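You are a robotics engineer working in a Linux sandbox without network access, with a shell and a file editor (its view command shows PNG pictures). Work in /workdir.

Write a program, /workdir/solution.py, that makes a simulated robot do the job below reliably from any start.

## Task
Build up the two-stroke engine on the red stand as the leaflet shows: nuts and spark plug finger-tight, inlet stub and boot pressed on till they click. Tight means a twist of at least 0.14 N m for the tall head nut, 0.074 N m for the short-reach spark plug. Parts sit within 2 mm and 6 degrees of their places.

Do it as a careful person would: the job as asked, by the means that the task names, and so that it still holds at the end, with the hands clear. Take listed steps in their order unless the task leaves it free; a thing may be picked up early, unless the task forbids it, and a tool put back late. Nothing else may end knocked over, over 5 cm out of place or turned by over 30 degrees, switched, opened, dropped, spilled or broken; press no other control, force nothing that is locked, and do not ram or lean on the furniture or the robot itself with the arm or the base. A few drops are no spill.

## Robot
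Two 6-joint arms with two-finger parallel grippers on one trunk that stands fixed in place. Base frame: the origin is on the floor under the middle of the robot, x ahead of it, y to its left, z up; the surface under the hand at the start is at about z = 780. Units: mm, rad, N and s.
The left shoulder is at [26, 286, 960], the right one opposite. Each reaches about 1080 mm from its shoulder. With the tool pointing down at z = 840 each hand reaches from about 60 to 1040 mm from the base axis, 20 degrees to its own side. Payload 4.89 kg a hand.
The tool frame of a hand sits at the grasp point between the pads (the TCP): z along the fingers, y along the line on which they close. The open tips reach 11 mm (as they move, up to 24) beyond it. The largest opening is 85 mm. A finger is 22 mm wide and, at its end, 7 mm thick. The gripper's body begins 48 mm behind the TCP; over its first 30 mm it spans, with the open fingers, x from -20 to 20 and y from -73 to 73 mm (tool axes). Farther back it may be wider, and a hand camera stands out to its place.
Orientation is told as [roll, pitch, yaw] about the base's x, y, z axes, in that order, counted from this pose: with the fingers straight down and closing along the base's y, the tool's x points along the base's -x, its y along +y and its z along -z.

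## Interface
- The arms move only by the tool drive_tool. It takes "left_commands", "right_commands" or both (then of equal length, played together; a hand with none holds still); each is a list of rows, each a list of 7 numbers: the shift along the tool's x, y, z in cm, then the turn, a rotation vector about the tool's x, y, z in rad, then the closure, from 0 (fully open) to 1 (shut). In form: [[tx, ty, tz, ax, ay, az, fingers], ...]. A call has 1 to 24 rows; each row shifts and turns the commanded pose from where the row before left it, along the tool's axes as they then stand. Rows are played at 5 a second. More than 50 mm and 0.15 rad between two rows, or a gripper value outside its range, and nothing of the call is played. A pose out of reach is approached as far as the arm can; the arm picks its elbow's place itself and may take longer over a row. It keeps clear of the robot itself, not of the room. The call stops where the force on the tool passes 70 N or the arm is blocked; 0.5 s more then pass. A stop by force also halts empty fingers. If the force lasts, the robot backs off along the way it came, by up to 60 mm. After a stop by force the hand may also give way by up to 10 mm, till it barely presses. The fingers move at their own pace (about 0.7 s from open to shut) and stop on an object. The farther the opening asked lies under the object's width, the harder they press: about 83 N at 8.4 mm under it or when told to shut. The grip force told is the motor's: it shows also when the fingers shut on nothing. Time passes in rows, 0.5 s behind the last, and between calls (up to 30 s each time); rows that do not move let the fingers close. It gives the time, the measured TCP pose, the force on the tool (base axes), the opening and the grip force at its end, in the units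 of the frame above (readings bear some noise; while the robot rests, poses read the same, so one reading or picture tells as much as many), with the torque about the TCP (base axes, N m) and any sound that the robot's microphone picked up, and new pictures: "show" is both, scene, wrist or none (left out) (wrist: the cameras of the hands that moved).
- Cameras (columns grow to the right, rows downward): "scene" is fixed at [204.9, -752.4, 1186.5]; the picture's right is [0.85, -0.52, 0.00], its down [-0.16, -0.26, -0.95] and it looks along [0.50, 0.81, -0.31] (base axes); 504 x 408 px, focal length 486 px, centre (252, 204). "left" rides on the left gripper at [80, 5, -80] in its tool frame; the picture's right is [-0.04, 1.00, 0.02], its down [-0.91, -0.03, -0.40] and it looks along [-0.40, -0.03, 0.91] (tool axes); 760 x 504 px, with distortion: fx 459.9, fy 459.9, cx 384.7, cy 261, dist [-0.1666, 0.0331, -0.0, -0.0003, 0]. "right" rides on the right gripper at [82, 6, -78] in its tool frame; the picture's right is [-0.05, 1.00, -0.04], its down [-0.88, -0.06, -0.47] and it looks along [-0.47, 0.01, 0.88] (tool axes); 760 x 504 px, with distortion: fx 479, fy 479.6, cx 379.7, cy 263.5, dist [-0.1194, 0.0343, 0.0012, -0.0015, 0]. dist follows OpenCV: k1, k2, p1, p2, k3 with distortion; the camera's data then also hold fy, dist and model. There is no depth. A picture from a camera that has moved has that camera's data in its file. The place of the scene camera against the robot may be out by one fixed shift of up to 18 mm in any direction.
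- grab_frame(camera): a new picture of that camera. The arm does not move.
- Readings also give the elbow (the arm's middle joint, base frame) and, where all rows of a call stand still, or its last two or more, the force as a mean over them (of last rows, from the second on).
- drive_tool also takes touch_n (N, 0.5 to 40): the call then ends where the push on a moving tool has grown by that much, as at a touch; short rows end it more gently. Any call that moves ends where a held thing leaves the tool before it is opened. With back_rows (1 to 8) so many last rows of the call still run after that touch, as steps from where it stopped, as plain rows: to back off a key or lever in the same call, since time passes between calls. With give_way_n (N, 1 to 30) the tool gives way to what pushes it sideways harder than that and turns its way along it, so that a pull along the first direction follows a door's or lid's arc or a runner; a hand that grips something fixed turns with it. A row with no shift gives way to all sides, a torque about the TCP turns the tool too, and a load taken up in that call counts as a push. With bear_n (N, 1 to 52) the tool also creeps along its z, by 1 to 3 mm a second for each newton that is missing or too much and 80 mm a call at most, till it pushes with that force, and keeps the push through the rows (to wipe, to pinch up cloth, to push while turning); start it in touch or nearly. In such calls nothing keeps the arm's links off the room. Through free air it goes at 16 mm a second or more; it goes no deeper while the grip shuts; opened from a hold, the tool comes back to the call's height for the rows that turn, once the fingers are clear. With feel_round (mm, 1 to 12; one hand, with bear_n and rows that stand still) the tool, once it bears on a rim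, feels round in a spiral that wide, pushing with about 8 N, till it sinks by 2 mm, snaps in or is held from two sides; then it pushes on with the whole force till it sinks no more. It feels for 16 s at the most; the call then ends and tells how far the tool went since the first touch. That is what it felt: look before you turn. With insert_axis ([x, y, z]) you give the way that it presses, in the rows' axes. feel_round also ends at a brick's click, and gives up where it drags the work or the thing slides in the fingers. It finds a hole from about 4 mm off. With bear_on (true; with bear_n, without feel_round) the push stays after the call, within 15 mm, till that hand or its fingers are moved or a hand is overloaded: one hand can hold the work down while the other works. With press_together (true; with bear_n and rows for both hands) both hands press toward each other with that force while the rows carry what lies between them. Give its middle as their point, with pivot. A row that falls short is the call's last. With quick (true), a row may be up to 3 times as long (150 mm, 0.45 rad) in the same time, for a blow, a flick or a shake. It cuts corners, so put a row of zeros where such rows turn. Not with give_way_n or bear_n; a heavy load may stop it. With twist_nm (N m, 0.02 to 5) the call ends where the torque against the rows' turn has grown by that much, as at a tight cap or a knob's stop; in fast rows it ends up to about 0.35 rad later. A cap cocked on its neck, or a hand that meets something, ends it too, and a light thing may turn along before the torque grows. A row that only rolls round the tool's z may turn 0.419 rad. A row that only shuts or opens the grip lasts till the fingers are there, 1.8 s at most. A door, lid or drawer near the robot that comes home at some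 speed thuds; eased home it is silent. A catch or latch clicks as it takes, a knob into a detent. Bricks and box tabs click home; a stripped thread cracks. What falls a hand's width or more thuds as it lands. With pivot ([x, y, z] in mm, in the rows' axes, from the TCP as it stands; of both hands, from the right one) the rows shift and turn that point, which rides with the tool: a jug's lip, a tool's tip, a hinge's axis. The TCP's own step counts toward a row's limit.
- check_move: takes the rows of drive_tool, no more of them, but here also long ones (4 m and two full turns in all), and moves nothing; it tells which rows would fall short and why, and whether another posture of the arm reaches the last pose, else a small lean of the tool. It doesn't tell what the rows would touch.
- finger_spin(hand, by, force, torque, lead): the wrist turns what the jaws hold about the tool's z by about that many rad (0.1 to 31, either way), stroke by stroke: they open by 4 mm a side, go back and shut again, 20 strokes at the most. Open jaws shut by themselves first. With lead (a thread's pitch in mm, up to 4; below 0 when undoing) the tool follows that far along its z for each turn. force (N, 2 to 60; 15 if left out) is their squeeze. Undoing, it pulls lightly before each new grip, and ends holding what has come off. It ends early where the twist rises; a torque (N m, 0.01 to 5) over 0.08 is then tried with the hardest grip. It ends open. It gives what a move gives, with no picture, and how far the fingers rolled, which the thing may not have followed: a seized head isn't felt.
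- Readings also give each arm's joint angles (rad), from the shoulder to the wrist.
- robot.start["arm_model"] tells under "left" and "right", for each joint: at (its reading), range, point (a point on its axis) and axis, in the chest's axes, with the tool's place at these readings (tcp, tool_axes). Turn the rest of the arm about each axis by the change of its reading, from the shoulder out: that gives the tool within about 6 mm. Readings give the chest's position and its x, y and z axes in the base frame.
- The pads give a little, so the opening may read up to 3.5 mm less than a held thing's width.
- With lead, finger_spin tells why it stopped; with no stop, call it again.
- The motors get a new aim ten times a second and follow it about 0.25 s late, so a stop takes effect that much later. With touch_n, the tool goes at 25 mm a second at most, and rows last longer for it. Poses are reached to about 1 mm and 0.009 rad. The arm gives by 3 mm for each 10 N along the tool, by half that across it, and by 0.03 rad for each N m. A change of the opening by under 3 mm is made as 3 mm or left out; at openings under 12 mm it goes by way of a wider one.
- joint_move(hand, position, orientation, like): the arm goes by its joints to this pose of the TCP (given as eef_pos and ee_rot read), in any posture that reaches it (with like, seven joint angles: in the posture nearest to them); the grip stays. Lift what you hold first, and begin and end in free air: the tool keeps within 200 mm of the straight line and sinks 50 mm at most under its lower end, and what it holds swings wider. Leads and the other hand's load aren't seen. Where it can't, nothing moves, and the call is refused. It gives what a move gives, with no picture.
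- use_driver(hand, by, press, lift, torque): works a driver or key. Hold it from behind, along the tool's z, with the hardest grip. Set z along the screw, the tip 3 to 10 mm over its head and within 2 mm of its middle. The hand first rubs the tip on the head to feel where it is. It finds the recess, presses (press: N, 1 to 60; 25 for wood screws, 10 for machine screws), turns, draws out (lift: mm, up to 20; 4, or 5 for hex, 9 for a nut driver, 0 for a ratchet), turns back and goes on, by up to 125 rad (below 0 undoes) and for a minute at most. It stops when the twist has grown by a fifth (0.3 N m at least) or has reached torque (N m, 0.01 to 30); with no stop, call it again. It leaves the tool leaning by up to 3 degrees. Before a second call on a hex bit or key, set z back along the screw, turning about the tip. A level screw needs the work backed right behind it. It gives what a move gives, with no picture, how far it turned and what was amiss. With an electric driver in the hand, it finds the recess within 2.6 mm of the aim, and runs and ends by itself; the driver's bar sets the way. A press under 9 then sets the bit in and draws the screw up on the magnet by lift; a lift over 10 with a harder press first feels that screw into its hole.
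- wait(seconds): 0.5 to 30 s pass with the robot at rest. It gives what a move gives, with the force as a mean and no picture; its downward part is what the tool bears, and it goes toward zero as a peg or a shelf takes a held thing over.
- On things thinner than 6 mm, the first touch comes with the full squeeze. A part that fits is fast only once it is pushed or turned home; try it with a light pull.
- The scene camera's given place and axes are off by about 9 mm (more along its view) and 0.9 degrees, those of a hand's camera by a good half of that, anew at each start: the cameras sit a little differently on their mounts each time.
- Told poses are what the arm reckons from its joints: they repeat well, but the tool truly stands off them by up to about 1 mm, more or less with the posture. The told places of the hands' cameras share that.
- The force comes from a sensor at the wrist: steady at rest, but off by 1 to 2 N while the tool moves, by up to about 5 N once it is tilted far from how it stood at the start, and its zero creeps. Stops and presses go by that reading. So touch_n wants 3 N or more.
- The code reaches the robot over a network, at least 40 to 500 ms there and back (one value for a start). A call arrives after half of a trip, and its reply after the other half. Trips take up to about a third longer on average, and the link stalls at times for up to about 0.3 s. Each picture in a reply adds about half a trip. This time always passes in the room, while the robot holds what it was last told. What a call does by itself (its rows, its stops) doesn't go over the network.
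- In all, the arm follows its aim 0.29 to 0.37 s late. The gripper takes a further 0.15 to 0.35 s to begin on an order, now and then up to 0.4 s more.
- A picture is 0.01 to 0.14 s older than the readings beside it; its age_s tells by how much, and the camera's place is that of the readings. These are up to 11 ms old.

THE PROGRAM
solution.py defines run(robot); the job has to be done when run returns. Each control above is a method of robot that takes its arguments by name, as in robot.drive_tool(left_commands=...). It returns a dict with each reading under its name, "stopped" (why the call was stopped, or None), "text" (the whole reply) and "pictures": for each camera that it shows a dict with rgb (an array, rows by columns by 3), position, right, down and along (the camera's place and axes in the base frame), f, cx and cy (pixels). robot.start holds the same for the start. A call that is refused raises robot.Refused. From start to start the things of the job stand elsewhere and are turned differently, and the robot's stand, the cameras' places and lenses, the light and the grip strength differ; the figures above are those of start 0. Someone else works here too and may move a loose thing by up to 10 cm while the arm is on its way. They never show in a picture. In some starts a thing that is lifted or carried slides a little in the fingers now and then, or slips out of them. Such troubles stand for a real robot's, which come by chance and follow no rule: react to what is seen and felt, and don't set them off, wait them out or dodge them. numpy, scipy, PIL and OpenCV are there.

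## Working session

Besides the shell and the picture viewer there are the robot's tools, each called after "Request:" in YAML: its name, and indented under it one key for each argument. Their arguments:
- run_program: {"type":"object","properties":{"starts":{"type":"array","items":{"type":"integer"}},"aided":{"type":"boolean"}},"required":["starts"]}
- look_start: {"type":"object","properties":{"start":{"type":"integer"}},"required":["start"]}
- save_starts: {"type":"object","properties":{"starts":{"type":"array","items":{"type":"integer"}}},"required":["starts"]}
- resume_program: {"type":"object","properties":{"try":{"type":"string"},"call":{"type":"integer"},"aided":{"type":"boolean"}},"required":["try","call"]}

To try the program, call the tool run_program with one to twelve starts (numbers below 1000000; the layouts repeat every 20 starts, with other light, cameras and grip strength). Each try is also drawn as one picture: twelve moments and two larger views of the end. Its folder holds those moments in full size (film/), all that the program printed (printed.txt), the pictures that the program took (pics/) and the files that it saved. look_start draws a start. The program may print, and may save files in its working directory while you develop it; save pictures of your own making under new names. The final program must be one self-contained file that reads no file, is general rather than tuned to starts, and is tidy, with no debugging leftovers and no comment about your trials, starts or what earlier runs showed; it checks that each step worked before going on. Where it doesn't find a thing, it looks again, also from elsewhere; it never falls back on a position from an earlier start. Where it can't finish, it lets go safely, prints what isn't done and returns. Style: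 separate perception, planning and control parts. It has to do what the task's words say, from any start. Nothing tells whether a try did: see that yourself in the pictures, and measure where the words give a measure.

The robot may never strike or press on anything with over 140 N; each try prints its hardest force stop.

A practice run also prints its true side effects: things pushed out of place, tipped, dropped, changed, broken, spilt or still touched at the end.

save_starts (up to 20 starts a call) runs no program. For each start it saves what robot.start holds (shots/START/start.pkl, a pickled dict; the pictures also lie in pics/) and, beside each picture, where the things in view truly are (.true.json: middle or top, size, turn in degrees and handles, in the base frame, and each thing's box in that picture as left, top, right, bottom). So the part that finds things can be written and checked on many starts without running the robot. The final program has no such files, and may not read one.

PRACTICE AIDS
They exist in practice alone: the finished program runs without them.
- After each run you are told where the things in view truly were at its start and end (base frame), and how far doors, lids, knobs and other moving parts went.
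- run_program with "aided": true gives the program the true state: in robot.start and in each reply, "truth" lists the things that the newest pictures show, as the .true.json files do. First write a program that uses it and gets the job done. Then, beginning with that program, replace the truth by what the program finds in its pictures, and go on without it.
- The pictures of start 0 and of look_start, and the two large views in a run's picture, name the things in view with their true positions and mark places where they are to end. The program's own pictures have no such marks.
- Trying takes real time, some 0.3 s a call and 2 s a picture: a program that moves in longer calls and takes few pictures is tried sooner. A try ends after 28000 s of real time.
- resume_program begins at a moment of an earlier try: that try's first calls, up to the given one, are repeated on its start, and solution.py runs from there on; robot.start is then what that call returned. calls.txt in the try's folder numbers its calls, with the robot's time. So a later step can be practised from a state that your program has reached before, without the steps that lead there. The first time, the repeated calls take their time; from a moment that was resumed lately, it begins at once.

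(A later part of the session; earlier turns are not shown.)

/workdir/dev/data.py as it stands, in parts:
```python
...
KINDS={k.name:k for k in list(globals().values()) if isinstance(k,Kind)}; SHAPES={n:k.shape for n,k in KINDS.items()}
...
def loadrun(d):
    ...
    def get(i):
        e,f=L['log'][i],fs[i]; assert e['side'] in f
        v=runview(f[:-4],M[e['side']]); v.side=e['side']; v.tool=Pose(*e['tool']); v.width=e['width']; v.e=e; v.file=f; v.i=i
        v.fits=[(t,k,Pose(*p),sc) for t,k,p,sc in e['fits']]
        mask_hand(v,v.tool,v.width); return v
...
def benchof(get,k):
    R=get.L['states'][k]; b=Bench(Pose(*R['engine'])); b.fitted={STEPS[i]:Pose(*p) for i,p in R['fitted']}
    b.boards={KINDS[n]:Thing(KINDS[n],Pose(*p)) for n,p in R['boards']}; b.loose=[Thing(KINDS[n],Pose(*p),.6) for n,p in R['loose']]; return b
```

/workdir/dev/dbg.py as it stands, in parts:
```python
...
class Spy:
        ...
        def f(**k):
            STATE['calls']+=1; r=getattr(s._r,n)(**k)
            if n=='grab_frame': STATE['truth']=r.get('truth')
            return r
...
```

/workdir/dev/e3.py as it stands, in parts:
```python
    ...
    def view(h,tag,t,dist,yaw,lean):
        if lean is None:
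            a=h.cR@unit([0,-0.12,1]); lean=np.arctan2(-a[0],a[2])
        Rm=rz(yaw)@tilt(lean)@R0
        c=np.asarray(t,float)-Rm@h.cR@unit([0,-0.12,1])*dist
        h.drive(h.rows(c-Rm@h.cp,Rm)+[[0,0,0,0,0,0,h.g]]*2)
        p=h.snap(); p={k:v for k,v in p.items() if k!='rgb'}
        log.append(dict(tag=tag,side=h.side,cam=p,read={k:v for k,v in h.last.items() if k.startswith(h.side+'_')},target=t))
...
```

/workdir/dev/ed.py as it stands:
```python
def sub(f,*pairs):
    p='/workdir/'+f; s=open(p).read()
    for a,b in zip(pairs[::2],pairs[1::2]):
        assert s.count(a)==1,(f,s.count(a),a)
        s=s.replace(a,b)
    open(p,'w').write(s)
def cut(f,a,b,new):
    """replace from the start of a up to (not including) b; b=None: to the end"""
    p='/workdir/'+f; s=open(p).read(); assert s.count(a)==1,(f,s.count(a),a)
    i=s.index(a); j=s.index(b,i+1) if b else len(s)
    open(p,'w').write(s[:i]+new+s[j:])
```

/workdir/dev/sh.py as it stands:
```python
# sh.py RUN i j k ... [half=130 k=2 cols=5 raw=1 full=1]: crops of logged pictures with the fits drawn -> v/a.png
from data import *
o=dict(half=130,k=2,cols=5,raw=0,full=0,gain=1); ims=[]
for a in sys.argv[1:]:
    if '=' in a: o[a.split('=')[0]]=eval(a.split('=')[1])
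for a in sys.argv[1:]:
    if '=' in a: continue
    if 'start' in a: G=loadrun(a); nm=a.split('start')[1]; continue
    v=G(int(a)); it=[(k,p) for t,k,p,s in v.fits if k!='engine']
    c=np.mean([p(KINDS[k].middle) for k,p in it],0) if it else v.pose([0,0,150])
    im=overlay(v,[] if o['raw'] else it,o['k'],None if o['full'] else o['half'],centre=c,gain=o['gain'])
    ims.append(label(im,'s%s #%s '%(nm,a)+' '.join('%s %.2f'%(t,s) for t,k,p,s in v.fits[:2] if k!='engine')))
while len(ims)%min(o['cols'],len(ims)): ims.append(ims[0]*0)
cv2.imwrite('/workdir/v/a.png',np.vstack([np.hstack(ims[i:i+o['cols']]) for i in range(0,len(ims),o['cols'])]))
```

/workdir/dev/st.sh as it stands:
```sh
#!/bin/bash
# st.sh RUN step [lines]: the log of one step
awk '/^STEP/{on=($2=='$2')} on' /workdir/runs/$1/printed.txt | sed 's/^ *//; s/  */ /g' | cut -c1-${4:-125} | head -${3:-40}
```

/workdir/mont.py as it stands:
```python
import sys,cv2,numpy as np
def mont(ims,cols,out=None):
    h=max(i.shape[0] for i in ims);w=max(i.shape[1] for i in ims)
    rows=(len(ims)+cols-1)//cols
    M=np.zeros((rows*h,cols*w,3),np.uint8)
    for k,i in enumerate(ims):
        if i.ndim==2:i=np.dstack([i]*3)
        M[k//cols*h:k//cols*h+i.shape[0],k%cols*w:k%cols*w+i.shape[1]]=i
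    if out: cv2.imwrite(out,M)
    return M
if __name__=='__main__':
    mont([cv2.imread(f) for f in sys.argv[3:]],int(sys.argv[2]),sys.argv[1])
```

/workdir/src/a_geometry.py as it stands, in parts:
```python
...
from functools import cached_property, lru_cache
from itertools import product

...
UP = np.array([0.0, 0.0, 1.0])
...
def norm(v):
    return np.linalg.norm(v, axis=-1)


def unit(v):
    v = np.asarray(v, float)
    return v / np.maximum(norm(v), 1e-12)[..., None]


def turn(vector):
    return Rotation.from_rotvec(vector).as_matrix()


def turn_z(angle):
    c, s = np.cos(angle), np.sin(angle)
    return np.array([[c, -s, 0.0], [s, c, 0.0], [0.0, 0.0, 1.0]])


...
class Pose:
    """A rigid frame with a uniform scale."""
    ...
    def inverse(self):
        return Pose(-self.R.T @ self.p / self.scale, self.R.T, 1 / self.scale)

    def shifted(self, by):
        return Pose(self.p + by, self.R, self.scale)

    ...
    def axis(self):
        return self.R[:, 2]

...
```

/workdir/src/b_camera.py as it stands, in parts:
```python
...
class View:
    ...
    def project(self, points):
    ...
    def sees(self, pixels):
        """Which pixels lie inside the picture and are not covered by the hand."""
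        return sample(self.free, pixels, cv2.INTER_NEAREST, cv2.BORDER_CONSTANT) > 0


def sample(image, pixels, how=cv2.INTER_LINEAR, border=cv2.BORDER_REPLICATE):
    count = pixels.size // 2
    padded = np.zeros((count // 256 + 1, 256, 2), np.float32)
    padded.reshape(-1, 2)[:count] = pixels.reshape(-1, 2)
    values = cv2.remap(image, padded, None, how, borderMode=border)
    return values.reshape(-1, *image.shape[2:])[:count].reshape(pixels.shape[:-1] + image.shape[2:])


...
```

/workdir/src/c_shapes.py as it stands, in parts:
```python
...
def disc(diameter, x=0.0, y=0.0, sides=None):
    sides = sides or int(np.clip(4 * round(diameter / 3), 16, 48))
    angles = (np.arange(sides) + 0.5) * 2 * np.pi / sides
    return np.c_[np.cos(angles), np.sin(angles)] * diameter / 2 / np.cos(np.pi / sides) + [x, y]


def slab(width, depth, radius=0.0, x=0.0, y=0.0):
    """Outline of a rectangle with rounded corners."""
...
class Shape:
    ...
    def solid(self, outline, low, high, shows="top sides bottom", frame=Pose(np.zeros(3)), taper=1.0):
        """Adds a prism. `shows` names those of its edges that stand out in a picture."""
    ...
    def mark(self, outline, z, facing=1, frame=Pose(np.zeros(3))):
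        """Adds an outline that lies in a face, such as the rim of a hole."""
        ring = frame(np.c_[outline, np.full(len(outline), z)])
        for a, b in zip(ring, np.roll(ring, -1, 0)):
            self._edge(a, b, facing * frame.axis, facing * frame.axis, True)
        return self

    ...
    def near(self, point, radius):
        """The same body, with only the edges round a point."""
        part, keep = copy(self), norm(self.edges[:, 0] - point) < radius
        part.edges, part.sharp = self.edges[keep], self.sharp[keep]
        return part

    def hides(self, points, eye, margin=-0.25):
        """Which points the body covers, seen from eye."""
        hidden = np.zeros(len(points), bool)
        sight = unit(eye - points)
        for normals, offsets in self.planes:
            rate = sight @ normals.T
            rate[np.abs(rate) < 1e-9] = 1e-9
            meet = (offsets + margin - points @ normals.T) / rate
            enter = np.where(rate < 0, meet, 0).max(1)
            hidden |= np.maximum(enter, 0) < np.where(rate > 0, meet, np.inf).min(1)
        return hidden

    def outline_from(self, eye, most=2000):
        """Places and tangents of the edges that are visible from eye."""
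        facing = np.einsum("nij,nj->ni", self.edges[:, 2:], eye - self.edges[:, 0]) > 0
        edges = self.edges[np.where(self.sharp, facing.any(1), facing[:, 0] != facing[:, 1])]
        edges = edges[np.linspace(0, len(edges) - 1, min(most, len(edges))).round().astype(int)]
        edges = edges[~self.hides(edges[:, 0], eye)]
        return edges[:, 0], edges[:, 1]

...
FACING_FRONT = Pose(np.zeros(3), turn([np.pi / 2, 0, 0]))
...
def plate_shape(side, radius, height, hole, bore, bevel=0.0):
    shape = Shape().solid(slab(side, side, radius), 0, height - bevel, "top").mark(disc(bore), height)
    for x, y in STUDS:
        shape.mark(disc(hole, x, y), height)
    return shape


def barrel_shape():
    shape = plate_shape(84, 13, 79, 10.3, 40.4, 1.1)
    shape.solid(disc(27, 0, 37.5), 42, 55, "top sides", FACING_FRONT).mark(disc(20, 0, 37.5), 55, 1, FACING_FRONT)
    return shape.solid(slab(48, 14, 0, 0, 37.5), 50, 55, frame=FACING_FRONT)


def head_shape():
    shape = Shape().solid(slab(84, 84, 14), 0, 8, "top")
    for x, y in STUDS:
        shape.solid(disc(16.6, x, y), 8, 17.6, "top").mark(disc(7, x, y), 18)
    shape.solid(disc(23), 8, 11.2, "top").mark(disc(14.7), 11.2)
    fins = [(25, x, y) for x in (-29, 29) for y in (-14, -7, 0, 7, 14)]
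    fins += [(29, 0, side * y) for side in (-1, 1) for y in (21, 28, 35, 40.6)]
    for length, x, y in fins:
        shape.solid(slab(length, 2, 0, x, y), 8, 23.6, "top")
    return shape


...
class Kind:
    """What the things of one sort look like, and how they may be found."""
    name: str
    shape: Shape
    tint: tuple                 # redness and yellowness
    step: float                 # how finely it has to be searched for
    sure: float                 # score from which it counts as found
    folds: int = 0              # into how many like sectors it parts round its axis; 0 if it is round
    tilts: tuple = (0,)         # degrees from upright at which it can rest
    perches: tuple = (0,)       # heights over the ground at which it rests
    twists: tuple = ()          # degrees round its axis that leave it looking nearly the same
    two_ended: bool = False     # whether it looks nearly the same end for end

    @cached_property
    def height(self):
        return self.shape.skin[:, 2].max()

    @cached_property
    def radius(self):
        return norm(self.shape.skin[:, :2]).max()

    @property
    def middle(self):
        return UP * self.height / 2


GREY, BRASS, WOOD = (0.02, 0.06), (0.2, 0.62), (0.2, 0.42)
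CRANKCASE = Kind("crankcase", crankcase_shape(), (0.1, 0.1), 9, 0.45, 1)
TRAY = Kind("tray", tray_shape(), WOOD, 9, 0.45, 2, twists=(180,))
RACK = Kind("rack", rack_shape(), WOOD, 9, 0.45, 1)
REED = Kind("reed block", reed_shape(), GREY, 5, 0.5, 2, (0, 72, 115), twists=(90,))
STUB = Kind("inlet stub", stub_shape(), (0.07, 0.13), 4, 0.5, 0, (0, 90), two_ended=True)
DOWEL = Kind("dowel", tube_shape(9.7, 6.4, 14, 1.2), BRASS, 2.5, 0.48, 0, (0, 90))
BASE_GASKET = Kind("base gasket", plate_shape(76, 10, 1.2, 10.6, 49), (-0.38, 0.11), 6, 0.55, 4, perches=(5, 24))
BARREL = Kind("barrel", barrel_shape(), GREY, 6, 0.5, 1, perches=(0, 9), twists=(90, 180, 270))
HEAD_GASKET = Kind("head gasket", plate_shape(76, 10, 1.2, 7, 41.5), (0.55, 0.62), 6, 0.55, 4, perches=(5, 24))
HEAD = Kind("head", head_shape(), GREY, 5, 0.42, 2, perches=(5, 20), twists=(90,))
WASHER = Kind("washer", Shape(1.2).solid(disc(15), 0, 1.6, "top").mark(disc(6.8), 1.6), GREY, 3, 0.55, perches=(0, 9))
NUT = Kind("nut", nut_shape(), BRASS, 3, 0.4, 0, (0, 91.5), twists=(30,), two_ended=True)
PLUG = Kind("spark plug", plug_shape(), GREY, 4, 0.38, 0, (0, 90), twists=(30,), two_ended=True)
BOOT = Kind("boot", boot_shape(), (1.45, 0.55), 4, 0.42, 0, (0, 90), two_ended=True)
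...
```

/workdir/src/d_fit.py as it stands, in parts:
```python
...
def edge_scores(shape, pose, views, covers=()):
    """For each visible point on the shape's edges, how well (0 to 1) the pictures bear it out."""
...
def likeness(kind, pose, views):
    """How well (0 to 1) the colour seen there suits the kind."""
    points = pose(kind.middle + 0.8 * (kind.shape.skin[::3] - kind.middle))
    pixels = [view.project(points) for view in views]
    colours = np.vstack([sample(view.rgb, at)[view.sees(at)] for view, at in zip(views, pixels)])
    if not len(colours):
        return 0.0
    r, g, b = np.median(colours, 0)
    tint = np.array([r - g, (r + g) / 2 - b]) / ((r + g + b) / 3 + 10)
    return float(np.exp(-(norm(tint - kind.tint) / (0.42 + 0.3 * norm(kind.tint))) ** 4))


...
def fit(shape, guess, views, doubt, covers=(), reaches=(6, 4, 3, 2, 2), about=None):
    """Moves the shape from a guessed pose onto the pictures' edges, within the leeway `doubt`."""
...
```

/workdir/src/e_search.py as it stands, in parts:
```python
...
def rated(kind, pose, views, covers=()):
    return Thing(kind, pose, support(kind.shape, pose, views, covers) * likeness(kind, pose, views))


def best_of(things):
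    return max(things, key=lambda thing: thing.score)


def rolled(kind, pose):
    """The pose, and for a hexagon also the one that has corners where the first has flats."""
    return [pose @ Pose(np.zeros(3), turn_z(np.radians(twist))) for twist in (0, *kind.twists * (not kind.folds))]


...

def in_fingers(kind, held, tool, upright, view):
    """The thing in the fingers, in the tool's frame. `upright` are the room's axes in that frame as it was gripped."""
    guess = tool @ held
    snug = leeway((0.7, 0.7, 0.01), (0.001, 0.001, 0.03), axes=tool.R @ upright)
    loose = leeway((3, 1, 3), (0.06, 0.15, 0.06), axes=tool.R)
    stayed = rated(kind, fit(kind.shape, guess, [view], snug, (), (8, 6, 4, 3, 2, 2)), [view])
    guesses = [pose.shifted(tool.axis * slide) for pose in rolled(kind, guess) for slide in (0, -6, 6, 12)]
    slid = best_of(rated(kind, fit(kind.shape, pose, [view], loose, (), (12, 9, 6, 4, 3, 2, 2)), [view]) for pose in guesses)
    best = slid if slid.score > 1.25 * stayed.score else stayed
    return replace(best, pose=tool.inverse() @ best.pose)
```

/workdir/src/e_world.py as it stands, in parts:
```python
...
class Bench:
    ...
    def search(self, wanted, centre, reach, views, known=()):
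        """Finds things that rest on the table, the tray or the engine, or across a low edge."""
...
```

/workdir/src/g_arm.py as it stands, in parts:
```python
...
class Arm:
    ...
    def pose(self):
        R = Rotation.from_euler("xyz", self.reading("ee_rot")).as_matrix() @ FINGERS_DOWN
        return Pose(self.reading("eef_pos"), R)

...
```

```bash
cd /workdir/dev && python3 - <<'E'
from data import *
for r,nm,I in (('021_start8','head w',range(58,135)),('020_start2','rubb',range(32,44)),('021_start5','holl',range(35,75)),('021_start6','tall',range(103,115)),('021_start8','tall',range(93,128))):
    G=loadrun(r); b=benchof(G,1); seen=set(); print(r,nm,b.engine.p,b.boards[TRAY].pose.p)
    for i in I:
        for t in G.L['log'][i]['truth'] or []:
            k=tuple(np.round(np.array(t['centre'])/8))
            if t['name'].startswith(nm) and k not in seen: seen.add(k); print('  ',i,t['name'][-6:],t['centre'],t['tilt'],'eng',b.engine.inverse()(t['centre']).round())
E
cd ..; dev/st.sh 021_start6 15 34
```

```text
021_start8 head w [602.58   9.94 771.88] [ 620.25 -265.34  771.88]
   58 washer [495.0, -204.0, 792.0] 0 eng [ 178. -136.   19.]
   58 washer [506.0, -250.0, 792.0] 0 eng [ 223. -134.   19.]
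   58 washer [517.0, -295.0, 792.0] 0 eng [ 266. -132.   19.]
   58 washer [529.0, -342.0, 792.0] 0 eng [ 311. -129.   19.]
   59 washer [506.0, -250.0, 811.0] 0 eng [ 223. -134.   37.]
   60 washer [572.0, 24.0, 960.0] 72 eng [-18. -26. 176.]
   64 washer [496.0, -204.0, 811.0] 0 eng [ 178. -136.   37.]
   65 washer [638.0, -14.0, 989.0] 0 eng [ 28.  28. 204.]
   66 washer [637.0, -15.0, 972.0] 0 eng [ 29.  27. 188.]
   67 washer [637.0, -14.0, 963.0] 0 eng [ 28.  28. 179.]
   70 washer [529.0, -341.0, 810.0] 0 eng [ 310. -129.   36.]
   71 washer [580.0, -26.0, 990.0] 0 eng [ 29. -27. 204.]
   72 washer [579.0, -26.0, 971.0] 1 eng [ 29. -28. 187.]
   73 washer [579.0, -26.0, 963.0] 0 eng [ 29. -28. 179.]
   76 washer [518.0, -295.0, 810.0] 0 eng [ 266. -131.   36.]
   77 washer [628.0, 45.0, 987.0] 0 eng [-28.  30. 202.]
   78 washer [626.0, 44.0, 971.0] 1 eng [-27.  28. 187.]
   79 washer [626.0, 44.0, 963.0] 0 eng [-27.  28. 179.]
   85 washer [569.0, 20.0, 960.0] 90 eng [-15. -29. 176.]
020_start2 rubb [470.85 -42.76 785.56] [ 508.01 -306.13  785.56]
   32 t stub [457.0, -403.0, 813.0] 0 eng [336. -27.  26.]
   33 t stub [457.0, -403.0, 853.0] 0 eng [336. -27.  63.]
   34 t stub [469.0, -221.0, 813.0] 0 eng [166.  -9.  26.]
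   41 t stub [469.0, -221.0, 853.0] 0 eng [166.  -9.  63.]
   42 t stub [475.0, -121.0, 918.0] 1 eng [ 73.   1. 124.]
   43 t stub [475.0, -122.0, 893.0] 0 eng [ 74.   1. 100.]
021_start5 holl [672.8  -54.27 786.59] [ 593.58 -303.06  786.59]
   35  dowel [642.0, -355.0, 801.0] 0 eng [320.  39.  15.]
   35  dowel [606.0, -384.0, 801.0] 0 eng [359.   9.  15.]
   48  dowel [652.0, -63.0, 984.0] 22 eng [ 14. -20. 211.]
   49  dowel [692.0, -29.0, 983.0] 22 eng [-31.  14. 210.]
   50  dowel [606.0, -388.0, 816.0] 2 eng [363.  10.  31.]
   51  dowel [631.0, -380.0, 1043.0] 37 eng [349.  34. 274.]
   52  dowel [525.0, -424.0, 1033.0] 19 eng [420. -66. 263.]
   53  dowel [559.0, -397.0, 1042.0] 37 eng [384. -37. 273.]
   54  dowel [535.0, -385.0, 1038.0] 25 eng [377. -65. 268.]
   55  dowel [635.0, -365.0, 816.0] 2 eng [332.  34.  31.]
   56  dowel [678.0, -350.0, 1042.0] 36 eng [307.  76. 273.]
   57  dowel [576.0, -398.0, 1033.0] 19 eng [381. -19. 263.]
   58  dowel [608.0, -371.0, 1043.0] 37 eng [345.   8. 274.]
   59  dowel [584.0, -359.0, 1038.0] 25 eng [338. -20. 268.]
   65  dowel [587.0, -339.0, 800.0] 90 eng [317. -22.  14.]
021_start6 tall [503.42   7.04 776.26] [ 458.28 -249.36  776.26]
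   103 ad nut [474.0, -16.0, 955.0] 0 eng [ 28. -28. 190.]
   103 ad nut [481.0, 36.0, 955.0] 0 eng [-27. -28. 190.]
   103 ad nut [529.0, -365.0, 791.0] 93 eng [389.  77.  16.]
   103 ad nut [526.0, -23.0, 955.0] 0 eng [ 29.  28. 190.]
   107 ad nut [520.0, -362.0, 791.0] 93 eng [387.  67.  16.]
   112 ad nut [520.0, -362.0, 821.0] 92 eng [387.  67.  48.]
   113 ad nut [532.0, 30.0, 979.0] 1 eng [-28.  27. 215.]
   114 ad nut [533.0, 30.0, 955.0] 0 eng [-28.  28. 190.]
021_start8 tall [602.58   9.94 771.88] [ 620.25 -265.34  771.88]
   93 ad nut [567.0, 33.0, 972.0] 0 eng [-27. -29. 188.]
   93 ad nut [690.0, -280.0, 789.0] 91 eng [282.  30.  16.]
   93 ad nut [601.0, -272.0, 789.0] 93 eng [259. -51.  16.]
   93 ad nut [637.0, -15.0, 974.0] 0 eng [ 29.  27. 189.]
   96 ad nut [601.0, -272.0, 816.0] 93 eng [259. -51.  41.]
   97 ad nut [578.0, -25.0, 999.0] 2 eng [ 28. -29. 213.]
   98 ad nut [578.0, -26.0, 974.0] 0 eng [ 29. -29. 189.]
   126 ad nut [690.0, -281.0, 818.0] 89 eng [283.  30.  43.]
   127 ad nut [623.0, 43.0, 998.0] 3 eng [-27.  25. 212.]
STEP 15 nut t 1229 call 612 real 3242
plan DETOUR nut [ 530. -361. 791.] 4.5/1.9 a1.57 h10 p1 s0 E open 8.0 fall 0.0
again #103 0.70 [-0.59 -4.08 0. ] 180 deg
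the nut has moved
plan seat [ 529. -365. 791.] 3.1/3.1 a1.07 h15.5 p1.5 s0 open 4.0 fall 0.0
again #104 0.62 [ 0.37 0.27 -0.01] 1 deg
1250 to4 d[ 0.8 -0.2 -14.1] F[-0.3 0.1 0.3] Tz0.05 w17.7/0 
the fingers missed the nut
follow 0.59 [ 0.01 -0.1 -0. ] 0.28
seat #106 0.11 [0.26 0.66 6.92] y38.8 t0.1
search nu58
plan seat [ 520. -362. 791.] 4.9/4.9 a1.07 h15.5 p1.5 s0 open 8.0 fall 0.0
again #111 0.56 [-0.13 -0.14 -0.02] 1 deg
1290 to4 d[ -0.2 -0.1 -17.4] F[0.8 0.8 0.2] Tz0.15 w20.8/0 
hand #112 0.52 [0.38 0.54 0.4 ] [-0.2 -0.1 0.3] w11.2/55
hand #113 0.12 [-0.26 0.33 -0.05] [-0.1 -0. 0.1] w11.2/55
follow 0.28 [-0.07 0.05 -0. ] -0.07
1308 to4.5 d[ 0. -0.9 -4.3] F[ 0. -1.5 1.8] Tz0.08 w11.2/54 STOP 
1310 be8 d[-0.4 -0.1 -1.4] F[1.7 0. 8.3] Tz0.13 w11.2/55 
1311 to4.5 d[-0.1 0. -0.1] F[ 1.6 0.2 11.9] Tz0.09 w11.2/55 
lower aim [0.3 0.85] left 0.3 meets 4.3 fall 0.0
1327 to6 d[ 0.1 1.5 -16.7] F[-0.6 -0.4 -0.1] Tz0.03 w20.0/0 
1336 tw0.12 d[-0.1 0. -0.7] F[-0.1 -3.2 -0.5] Tz0.04 w11.2/38 
1350 tw0.12 d[ 0. 0.3 -1.1] F[-0.6 -3.3 1.5] Tz0.04 w11.2/37 
1362 tw0.12 d[ 0. 0. -1.] F[-0.9 -3.3 1.7] Tz0.03 w11.2/37 
1373 tw0.12 d[ 0.1 -0.2 -0.8] F[-0.3 -4. -0.3] Tz0.03 w11.2/37 
1384 tw0.12 d[-0.3 0. -0.7] F[-1.5 -3.6 1.7] Tz0.04 w11.2/37 
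1396 tw0.12 d[ 0.3 -0.4 -0.7] F[-0.8 -3.2 0.5] Tz0.03 w11.2/37 
1407 tw0.12 d[-0.1 -0.4 -0.6] F[-0.6 -4. -0.5] Tz0.07 w11.2/37 
1419 tw0.12 d[-0.3 0.5 0. ] F[-1.1 -0.3 -0.1] Tz-0.14 w11.2/37 STOP 
tighten True 0.017 
follow 0.58 [ 0.06 0.33 -0. ] 0.12
seat #115 0.65 [ 0.76 0.21 -0.7 ] y25.8 t0.4
nut: on
```

```bash
cd /workdir && ls runs/021_start7 | head; grep -n "STEP 4" runs/021_start7/printed.txt; sed -n '148,162p' runs/021_start7/calls.txt | cut -c1-260; cd dev; python3 - <<'E'
from data import *
G=loadrun('021_start7')
for i in (38,39): print(G.L['log'][i]['tool'][0],G.L['log'][i]['tool'][1][:,[0,2]].T)
def tint(kind,pose,views):
    points = pose(kind.middle + 0.8 * (kind.shape.skin[::3] - kind.middle))
    pixels = [view.project(points) for view in views]
    colours = np.vstack([sample(view.rgb, at)[view.sees(at)] for view, at in zip(views, pixels)])
    if not len(colours): return np.zeros(2)
    r, g, b = np.median(colours, 0)
    return np.array([r - g, (r + g) / 2 - b]) / ((r + g + b) / 3 + 10)
import collections
D=collections.defaultdict(list)
for r in ['020_start2']+[f'021_start{s}' for s in (0,3,5,6,7,8,10)]:
    G=loadrun(r)
    for i,e in enumerate(G.L['log']):
        if any(f[0] in('again','hand','seat') for f in e['fits']) and not(r[-1]=='5' and i>36):
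            v=G(i)
            for tag,k,p,sc in v.fits:
                if tag in('again','hand','seat'):
                    l=likeness(KINDS[k],p,[v])
                    if l<.8: print(r[4:],i,tag,k,'%.2f like %.2f'%(sc,l),tint(KINDS[k],p,[v]))
E
```

```text
calls.txt
film
film.png
log.pkl
pics
printed.txt
solution.py
76:STEP 4 base gasket t 328 call 152 real 422
148 317.8 s drive_tool
149 323.2 s drive_tool
150 323.3 s grab_frame
151 327.8 s drive_tool
152 327.9 s grab_frame
153 330.7 s drive_tool
154 332.0 s drive_tool
155 337.0 s drive_tool
156 337.1 s grab_frame
157 338.4 s drive_tool
158 339.4 s drive_tool
159 340.3 s drive_tool
160 341.2 s drive_tool
161 342.5 s drive_tool
162 343.8 s drive_tool
[686.2  38.1 993.5] [[-0.99  0.06 -0.15]
 [ 0.15 -0.01 -0.99]]
[708.4  39.  993. ] [[-0.23 -0.96 -0.15]
 [ 0.03  0.14 -0.99]]
start2 100 seat nut 0.10 like 0.13 [-0.04 -0.07]
start2 101 seat nut 0.10 like 0.41 [0.08 0.03]
start2 105 seat nut 0.10 like 0.11 [-0.04 -0.09]
start2 106 seat nut 0.10 like 0.28 [ 0.09 -0.02]
start2 113 seat nut 0.10 like 0.13 [-0.03 -0.08]
start2 114 seat nut 0.10 like 0.38 [0.11 0.02]
start2 125 seat nut 0.10 like 0.11 [-0.04 -0.09]
start2 126 seat nut 0.10 like 0.43 [0.1  0.04]
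start3 115 hand boot 0.40 like 0.78 [0.82 0.56]
start5 25 again inlet stub 0.08 like 0.70 [0.28 0.42]
start5 35 again dowel 0.25 like 0.32 [0.59 1.13]
start6 105 seat nut 0.11 like 0.59 [0.08 0.11]
start6 106 seat nut 0.11 like 0.58 [0.08 0.11]
start6 121 hand spark plug 0.39 like 0.75 [0.07 0.38]
start7 34 seat dowel 0.62 like 0.62 [0.05 0.13]
start7 43 seat base gasket 0.18 like 0.60 [0.07 0.13]
start7 44 seat base gasket 0.18 like 0.65 [0.06 0.13]
start7 48 seat base gasket 0.18 like 0.62 [0.07 0.13]
start7 49 seat base gasket 0.18 like 0.61 [0.07 0.12]
start7 53 seat base gasket 0.18 like 0.62 [0.07 0.13]
start7 54 seat base gasket 0.18 like 0.64 [0.06 0.12]
start7 58 seat base gasket 0.18 like 0.60 [0.08 0.13]
start7 59 seat base gasket 0.18 like 0.66 [0.05 0.12]
start8 35 hand dowel 0.46 like 0.66 [0.63 0.86]
start8 62 again washer 0.04 like 0.30 [0.21 0.48]
```

```bash
cd /workdir/dev && python3 sh.py 021_start8 60 61 67 68 021_start3 75 76 81 82 021_start6 82 83 021_start0 88 89 half=130 k=4 cols=4 raw=1
```

```text
(no output)
```

View /workdir/v/a.png

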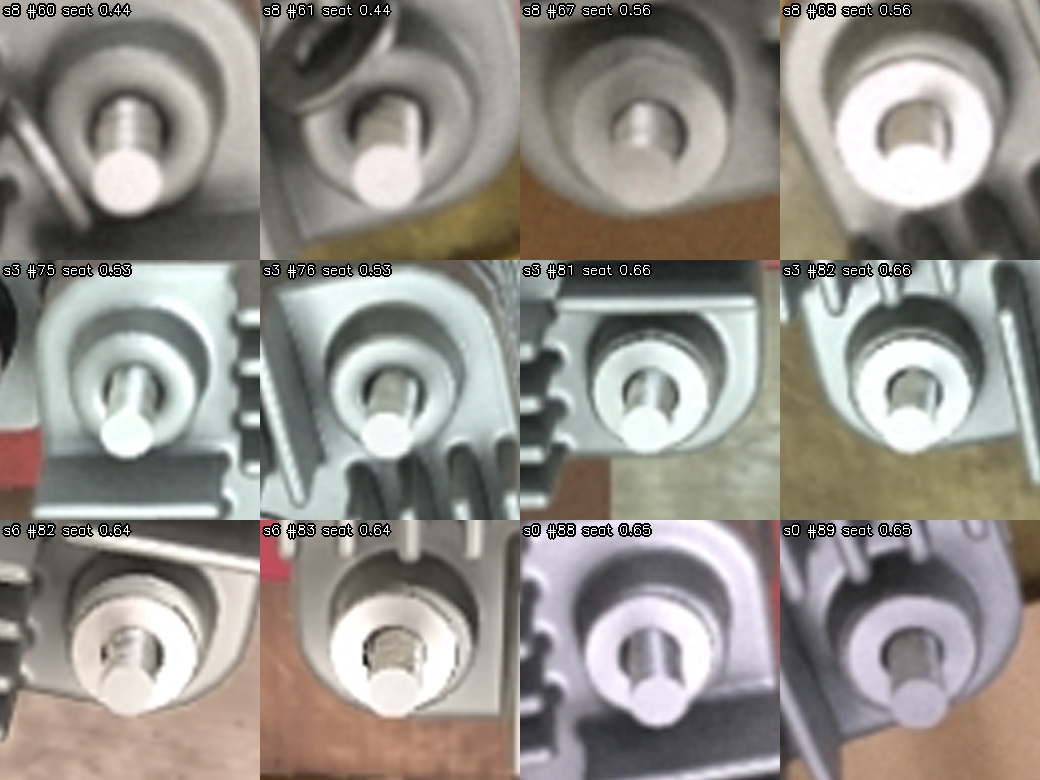

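```bash
cd /workdir && dev/st.sh 021_start8 14 4; dev/st.sh 021_start8 15 14; dev/st.sh 021_start0 3 10; cd dev;  python3 sh.py 021_start8 93 100 101 102 124 021_start0 55 56 57 58 59 half=130 k=3 cols=5
```

```text
STEP 14 nut t 1096 call 527 real 2439
plan seat [ 692. -348. 789.] 0.7/0.7 a1.07 h10 p1.5 s0 open 8.0 fall 0.0
again #93 0.05 [-12.32 2.99 0. ] 30 deg
the nut is gone from its place
STEP 15 nut t 1307 call 631 real 3310
search nu41
search nu33
search nu37
search nu39
search nu37
search nu39
plan seat [ 690. -280. 789.] 2.2/2.2 a1.07 h10 p1.5 s0 open 4.0 fall 0.0
again #124 0.56 [ 1.12 -0.82 0.03] 30 deg
the nut has moved
plan seat [ 691. -280. 789.] 1.3/1.3 a1.07 h10 p1.5 s0 open 8.0 fall 0.0
again #125 0.52 [-0.21 0.21 0.01] 1 deg
1445 to4 d[ -0.4 0.2 -16.9] F[ 0.4 -1.2 -0.2] Tz-0.03 w23.2/0 
hand #126 0.49 [-0.04 -0.26 -0.02] [ 0. 0. -0.] w12.8/22
STEP 3 dowel t 255 call 117 real 340
search do32
search do48
search do35
search do47
search 
search do63
plan seat [ 731. -114. 795.] 4.5/1.8 a0.00 h9 p3 s7 open 8.0 fall 19.7
again #59 0.60 [0.29 0.63 0. ] 0 deg
373 to4 d[ 0.7 -0.4 -22.1] F[-0.6 0.3 0.6] Tz0.03 w17.2/0 
```

View /workdir/v/a.png

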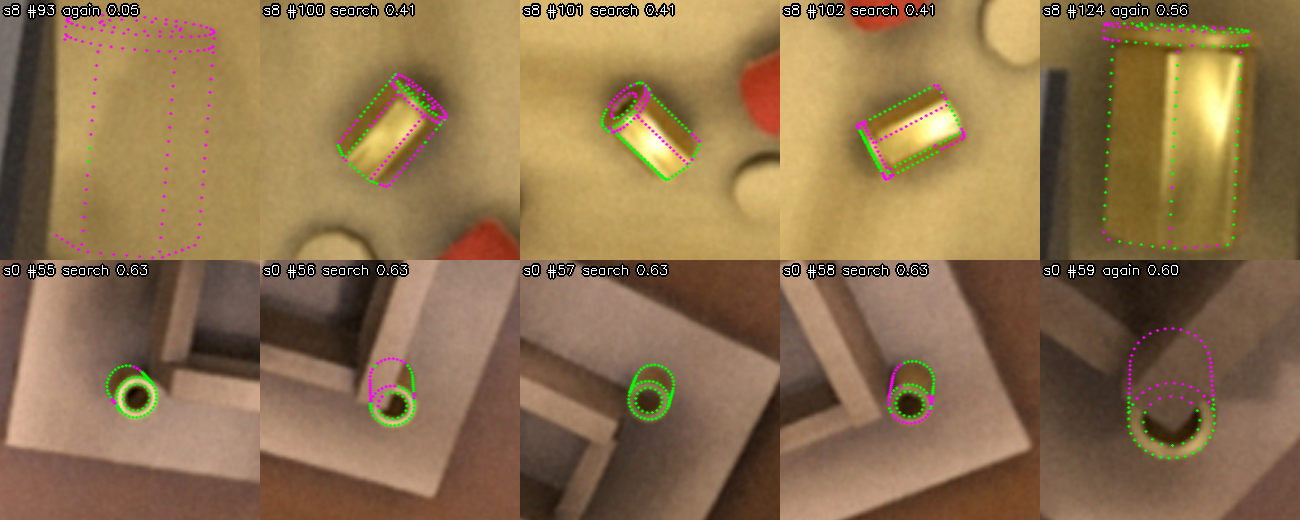

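```bash
cd /workdir/dev && python3 - <<'E'
from ed import *
# ---- shapes
cut('src/c_shapes.py','def barrel_shape','def head_shape','''def barrel_shape():
    shape = plate_shape(84, 13, 79, 10.3, 40.4, 1.1)
    shape.solid(disc(27, 0, 36.8), 42, 53.8, "top sides", FACING_FRONT).mark(disc(20.7, 0, 36.8), 53.8, 1, FACING_FRONT)
    return shape.solid(slab(47, 12.5, 0, 0, 36.8), 50.5, 53.8, frame=FACING_FRONT)


''')
cut('src/c_shapes.py','    def hides','    def outline_from','''    @cached_property
    def balls(self):
        """The middle and radius of a ball round each prism."""
        middles = np.array([corners.mean(0) for corners in self.corners])
        return middles, np.array([norm(corners - middle).max() for corners, middle in zip(self.corners, middles)])

    def hides(self, points, eye, margin=-0.25):
        """Which points the body covers, seen from eye."""
        hidden = np.zeros(len(points), bool)
        if not len(points):
            return hidden
        sight, centre, (middles, radii) = unit(eye - points), points.mean(0), self.balls
        off_sight = norm(np.cross(middles - centre, unit(eye - centre)))
        for normals, offsets in compress(self.planes, off_sight < radii + norm(points - centre).max()):
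            rate = sight @ normals.T
            rate[np.abs(rate) < 1e-9] = 1e-9
            meet = (offsets + margin - points @ normals.T) / rate
            enter = np.where(rate < 0, meet, 0).max(1)
            hidden |= np.maximum(enter, 0) < np.where(rate > 0, meet, np.inf).min(1)
        return hidden

''')
sub('src/a_geometry.py','import product','import compress, product')
sub('src/d_fit.py','''    return float(np.exp(-(norm(tint''','''    tint = unit(tint) * min(norm(tint), max(norm(kind.tint), 0.75))
    return float(np.exp(-(norm(tint''')
cut('src/e_search.py','def in_fingers',None,'''def exhaust_side(barrel, views):
    """The barrel's pose among the four that differ only in where the exhaust is, and how clearly it wins."""
    exhaust = BARREL.shape.near(np.array([0, -75, 37]), 33)
    poses = [barrel.pose @ Pose(np.zeros(3), turn_z(k * np.pi / 2)) for k in range(4)]
    evidence = np.array([np.sum(edge_scores(exhaust, pose, views) - 0.3) for pose in poses])
    second, first = np.sort(evidence)[-2:]
    return poses[evidence.argmax()], min(2 * first, first - second)


def in_fingers(kind, held, tool, upright, view):
    """The thing in the fingers, in the tool's frame. `upright` are the room's axes in that frame as it was gripped.

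    One picture tells little of its distance, so it counts as turned or slid only where that fits much better."""
    def best_fit(shift, spin, slides=((0, 0, 0),)):
        doubt = block_diag(shift, guess.R * (spin, spin, 0.04 if kind.folds else 0.3), 0)
        guesses = [pose.shifted(slide) for pose in rolled(kind, guess) for slide in slides]
        return best_of(rated(kind, fit(kind.shape, pose, [view], doubt, (), (10, 7, 5, 3, 2, 2)), [view]) for pose in guesses)

    guess = tool @ held
    snug = tool.R @ upright * (0.6, 0.6, 0.01)
    options = [best_fit(snug, 0.001), best_fit(snug, 0.1)]
    for way in (tool.axis, -UP):
        options.append(best_fit(0.3 * np.eye(3) + 3 * np.outer(way, way), 0.1, np.outer((0, -6, 6, 12), way)))
    best = options[np.argmax(np.divide([thing.score for thing in options], (1, 1.2, 1.45, 1.45)))]
    return replace(best, pose=tool.inverse() @ best.pose)


''')
E
cat > t16.py <<'E'
from data import *
import data
N={'reed':REED,'gree':BASE_GASKET,'finn':BARREL,'copp':HEAD_GASKET,'cyli':HEAD,'holl':DOWEL,'head':WASHER,'rubb':STUB,'tall':NUT,'shor':PLUG,'spar':PLUG}
SC=[]
_b=data.best_of
def bo(x): r=_b(x); SC.append(r.score); return r
data.best_of=bo
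for r in sys.argv[1:]:
    G=loadrun(r); errs=[]; t0=time.time()
    for i,e in enumerate(G.L['log']):
        for tag,k,p,sc in e['fits']:
            tool=Pose(*e['tool']); kind=KINDS.get(k)
            if tag=='again': lay=Pose(*p); held=None
            if tag=='hand' and kind is not BOOT:
                line=[l for l in open(G.dir+'/printed.txt') if 'hand #%d '%i in l][0]; m=re.search(r'\[(.*?)\] \[(.*?)\]',line)
                if held is None:
                    seen=tool.inverse()@Pose(*p); R=turn(-np.radians(np.array(m[2].split(),float)))@seen.R
                    held=Pose(seen(kind.middle)-np.array(m[1].split(),float)-R@kind.middle*seen.scale,R,seen.scale); up=tool.R.T
                SC.clear(); s=in_fingers(kind,held,tool,up,G(i)); ch=norm(s.middle-held(kind.middle)); da=np.degrees(np.arccos(min(1,s.pose.axis@held.axis)))
                if s.sureness>.7: held=s.pose
                mm=(tool@held)(kind.middle); T=[t for t in e['truth'] or [] if N.get(t['name'][:4]) is kind and norm(t['centre']-mm)<30]
                d=(mm-T[0]['centre'])@tool.R if T and kind is not BARREL else np.zeros(3); errs.append(norm(d))
                if norm(d)>1.9 or s.score!=SC[0] or max(SC[2:])>1.15*max(SC[:2]): print(r[4:],i,k,np.array(SC),'took %.2f moved %.1f turned %.1f err'%(s.score,ch,da),d.round(1),T[0]['tilt'] if T else '','%.0f'%np.degrees((tool@held).tilt))
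    print(r,'mean err %.2f'%np.mean(errs),'%.1fs each'%((time.time()-t0)/len(errs)),flush=True)
E
export OMP_NUM_THREADS=1; python3 t16.py 021_start{0,3,7} > /tmp/a 2>&1 & python3 t16.py 021_start{6,8,10} > /tmp/b 2>&1; wait; cat /tmp/a /tmp/b
```

```text
start0 81 head [0.46 0.46 0.46 0.46] took 0.46 moved 0.7 turned 0.0 err [-0.9  0.3  1.7] 0 0
start0 97 washer [0.47 0.48 0.63 0.64] took 0.47 moved 0.5 turned 0.0 err [ 0.6 -0.4  0.3] 0 1
start0 98 washer [0.44 0.46 0.59 0.57] took 0.44 moved 0.5 turned 0.0 err [-0.3  0.4  0.8] 1 0
start0 121 nut [0.51 0.67 0.65 0.56] took 0.67 moved 0.8 turned 4.4 err [ 0.  -0.1 -0.4] 93 94
start0 127 nut [0.43 0.56 0.59 0.58] took 0.56 moved 0.5 turned 5.7 err [-1.   0.5 -1.3] 92 87
021_start0 mean err 0.81 0.1s each
start3 45 barrel [0.56 0.58 0.72 0.72] took 0.56 moved 0.8 turned 0.0 err [0. 0. 0.] 1 0
start3 50 head gasket [0.62 0.83 0.81 0.81] took 0.83 moved 0.5 turned 1.9 err [-0.2  0.6  0.6] 1 2
start3 97 nut [0.55 0.7  0.69 0.71] took 0.70 moved 0.1 turned 3.5 err [0.4 0.2 0.5] 90 88
021_start3 mean err 0.82 0.1s each
start7 31 dowel [0.56 0.28 0.75 0.74] took 0.56 moved 0.8 turned 0.0 err [-1.4  0.5  1. ] 0 1
start7 41 base gasket [0.41 0.41 0.41 0.41] took 0.41 moved 0.7 turned 0.0 err [-0.9  0.   2.5] 0 0
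start7 42 base gasket [0.35 0.36 0.35 0.36] took 0.35 moved 0.6 turned 0.0 err [-0.4  0.2  2.2] 0 0
021_start7 mean err 1.23 0.1s each
start6 113 nut [0.08 0.08 0.1  0.26] took 0.26 moved 10.1 turned 2.2 err [-0.1  0.3  0.7] 1 0
021_start6 mean err 0.60 0.1s each
start8 41 base gasket [0.61 0.6  0.71 0.71] took 0.61 moved 0.6 turned 0.0 err [ 0.3 -0.2  0.4] 1 0
start8 44 barrel [0.4  0.5  0.54 0.54] took 0.50 moved 1.3 turned 1.2 err [0. 0. 0.] 0 2
start8 45 barrel [0.17 0.16 0.49 0.5 ] took 0.50 moved 5.7 turned 0.3 err [0. 0. 0.] 1 2
start8 127 nut [0.49 0.67 0.67 0.67] took 0.67 moved 0.9 turned 2.7 err [-0.6 -0.1  1.2] 3 3
021_start8 mean err 0.88 0.1s each
start10 21 reed block [0.48 0.7  0.56 0.56] took 0.70 moved 1.5 turned 2.6 err [ 0.3  0.9 -0. ] 74 75
021_start10 mean err 0.84 0.1s each
```

```bash
cd /workdir/dev && python3 - <<'E'
from ed import *
cut('src/e_search.py','    guess = tool @ held\n',None,'''    guess = tool @ held
    snug = tool.R @ upright * (0.6, 0.6, 0.01)
    options = [best_fit(snug, 0.001), best_fit(snug, 0.1)]
    strayed = [0.25 * max(0.0, norm(thing.middle - guess(kind.middle)) - 1) for thing in options]
    for way in (tool.axis, -UP):
        options.append(best_fit(kind.radius / 30 * np.eye(3) + 3 * np.outer(way, way), 0.1, np.outer((0, -6, 6, 12), way)))
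    handicaps = np.array([strayed[0], strayed[1] + 0.2, 0.45, 0.45]) * (0.3 if kind.folds else 1)
    best = options[np.argmax([thing.score for thing in options] / (1 + handicaps))]
    return replace(best, pose=tool.inverse() @ best.pose)


''')
E
export OMP_NUM_THREADS=1; python3 t16.py 021_start{0,3,7} > /tmp/a 2>&1 & python3 t16.py 021_start{6,8,10} > /tmp/b 2>&1; wait; cat /tmp/a /tmp/b; ../dev/st.sh 021_start6 16 14; grep -h "hand #" ../runs/021_start{8,0}/printed.txt | tail -2;  ../dev/st.sh 021_start8 17 16
```

```text
start0 81 head [0.46 0.46 0.47 0.48] took 0.46 moved 0.7 turned 0.0 err [-0.9  0.3  1.7] 0 0
start0 97 washer [0.47 0.48 0.63 0.63] took 0.47 moved 0.5 turned 0.0 err [ 0.6 -0.4  0.3] 0 1
start0 98 washer [0.44 0.46 0.59 0.59] took 0.44 moved 0.5 turned 0.0 err [-0.3  0.4  0.8] 1 0
start0 121 nut [0.51 0.67 0.65 0.51] took 0.67 moved 0.8 turned 4.4 err [ 0.  -0.1 -0.4] 93 94
start0 127 nut [0.43 0.56 0.58 0.57] took 0.56 moved 0.5 turned 5.7 err [-1.   0.5 -1.3] 92 87
021_start0 mean err 0.81 0.1s each
start3 41 base gasket [0.69 0.75 0.75 0.75] took 0.75 moved 0.1 turned 0.8 err [0.2 0.1 0.7] 0 1
start3 45 barrel [0.56 0.58 0.74 0.74] took 0.74 moved 0.8 turned 0.8 err [0. 0. 0.] 1 1
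start3 46 barrel [0.53 0.59 0.72 0.72] took 0.72 moved 0.7 turned 0.3 err [0. 0. 0.] 1 1
start3 50 head gasket [0.62 0.83 0.85 0.85] took 0.83 moved 0.5 turned 1.9 err [-0.2  0.6  0.6] 1 2
start3 66 washer [0.48 0.56 0.65 0.65] took 0.48 moved 0.5 turned 0.0 err [-0.4  0.7  0.8] 0 0
start3 97 nut [0.55 0.7  0.68 0.7 ] took 0.70 moved 0.1 turned 3.5 err [0.4 0.2 0.5] 90 88
021_start3 mean err 0.81 0.1s each
start7 31 dowel [0.56 0.28 0.74 0.75] took 0.56 moved 0.8 turned 0.0 err [-1.4  0.5  1. ] 0 1
start7 41 base gasket [0.41 0.41 0.45 0.45] took 0.41 moved 0.7 turned 0.0 err [-0.9  0.   2.5] 0 0
start7 42 base gasket [0.35 0.36 0.38 0.38] took 0.35 moved 0.6 turned 0.0 err [-0.4  0.2  2.2] 0 0
start7 46 base gasket [0.6  0.68 0.7  0.7 ] took 0.68 moved 0.3 turned 1.2 err [0.1 0.1 1.5] 0 1
021_start7 mean err 1.23 0.1s each
start6 21 reed block [0.69 0.74 0.74 0.74] took 0.74 moved 0.2 turned 2.3 err [-0.1  0.1  0.3] 5 6
start6 41 base gasket [0.67 0.76 0.81 0.82] took 0.76 moved 0.2 turned 0.9 err [ 0.  -0.1 -0.3] 0 1
start6 46 barrel [0.48 0.54 0.58 0.58] took 0.58 moved 0.7 turned 0.4 err [0. 0. 0.] 0 0
start6 52 head gasket [0.78 0.83 0.83 0.83] took 0.83 moved 0.2 turned 0.7 err [ 0.5 -0.5 -0.6] 1 1
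start6 113 nut [0.08 0.08 0.1  0.25] took 0.25 moved 10.1 turned 2.1 err [-0.1  0.3  0.7] 1 0
021_start6 mean err 0.59 0.1s each
start8 40 base gasket [0.64 0.65 0.73 0.73] took 0.73 moved 2.4 turned 3.7 err [ 0.5 -0.1 -1.7] 0 4
start8 44 barrel [0.4  0.5  0.55 0.55] took 0.55 moved 1.6 turned 0.7 err [0. 0. 0.] 0 1
start8 45 barrel [0.21 0.22 0.55 0.55] took 0.55 moved 5.5 turned 0.4 err [0. 0. 0.] 1 1
start8 127 nut [0.49 0.67 0.67 0.67] took 0.67 moved 0.9 turned 2.7 err [-0.6 -0.1  1.2] 3 3
021_start8 mean err 0.94 0.1s each
start10 21 reed block [0.48 0.7  0.58 0.58] took 0.70 moved 1.5 turned 2.6 err [ 0.3  0.9 -0. ] 74 75
start10 28 reed block [0.65 0.72 0.72 0.73] took 0.72 moved 0.6 turned 1.5 err [ 0.6  0.6 -0.6] 54 55
021_start10 mean err 0.78 0.1s each
STEP 16 spark plug t 1444 call 719 real 4030
plan seat [ 574. -304. 794.] 0.1/0.1 a1.07 h42 p4 s0 open 8.0 fall 0.0
again #116 0.53 [-5.93 -0.36 0. ] 30 deg
the spark plug has moved
plan seat [ 568. -304. 794.] 0.4/0.4 a1.07 h42 p4 s0 open 8.0 fall 0.0
again #117 0.56 [0.03 0.02 0. ] 30 deg
the spark plug has moved
plan seat [ 568. -304. 794.] 0.4/0.4 a1.07 h42 p4 s0 open 8.0 fall 0.0
again #118 0.58 [ 0.02 -0.08 -0.02] 30 deg
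the spark plug has moved
plan seat [ 568. -304. 794.] 0.4/0.4 a1.07 h42 p4 s0 open 8.0 fall 0.0
again #119 0.56 [ 0.05 0.15 -0. ] 0 deg
1472 to4 d[ 0.5 0.2 -16.9] F[1.4 0.6 0.7] Tz0.15 w20.3/0 
hand #120 0.53 [0.27 0.02 0.15] [ 0.2 -0. -0.4] w11.2/54
    hand #139 0.48 [ 0.84 -0.85  0.5 ] [-0.3 -1.2  0.3] w14.8/7
    hand #140 0.38 [ 0.66 -0.43  0.36] [ 0.1 -0.  -0.2] w14.8/7
STEP 17 boot t 1744 call 832 real 4670
plan seat [ 653. -243. 792.] 0.0/0.0 a1.07 h33 p4 s0 open 8.0 fall 0.0
again #135 0.74 [1.37 0.68 0. ] 0 deg
1762 to4 d[ 1.4 0.8 -19.7] F[0.8 0.9 0. ] Tz0.07 w28.8/0 
1763 to4 d[ 0. -0.1 -1.1] F[ 0.7 0.7 -0.2] Tz0.05 w28.8/0 
hand #136 0.34 [-1.19 -1.09 1.6 ] [ 1. -3.9 -1.8] w17.2/8
hand #137 0.35 [-1.29 -1.1 1.31] [ 1.1 -2.5 -2. ] w17.2/8
follow 0.47 [-0.11 0.13 -0. ] 0.02
1782 to4.5 d[ 0.1 0. -7.5] F[ 0.5 1.3 -0.6] Tz-0.06 w21.6/27 
1784 to4.5 d[ 0.1 0.3 -5.7] F[ 0.4 2.4 -1. ] Tz-0.20 w21.6/27 STOP 
1786 be8 d[ -0.1 -0.6 -14.9] F[0.3 1.4 5.2] Tz-0.11 w21.6/26 
1787 to4.5 d[0.1 0.3 1.2] F[ 0.2 -0.7 -0.6] Tz-0.13 w21.6/27 
lower aim [-0.42 -0.32] left -3.9 meets 21.0 fall 0.0
1797 to5 d[ -0.2 0.1 -29.2] F[-0.6 0.8 0. ] Tz0.01 w0.0/32 
the boot did not click
follow 0.55 [ 0.15 0.14 -0. ] -0.02
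```

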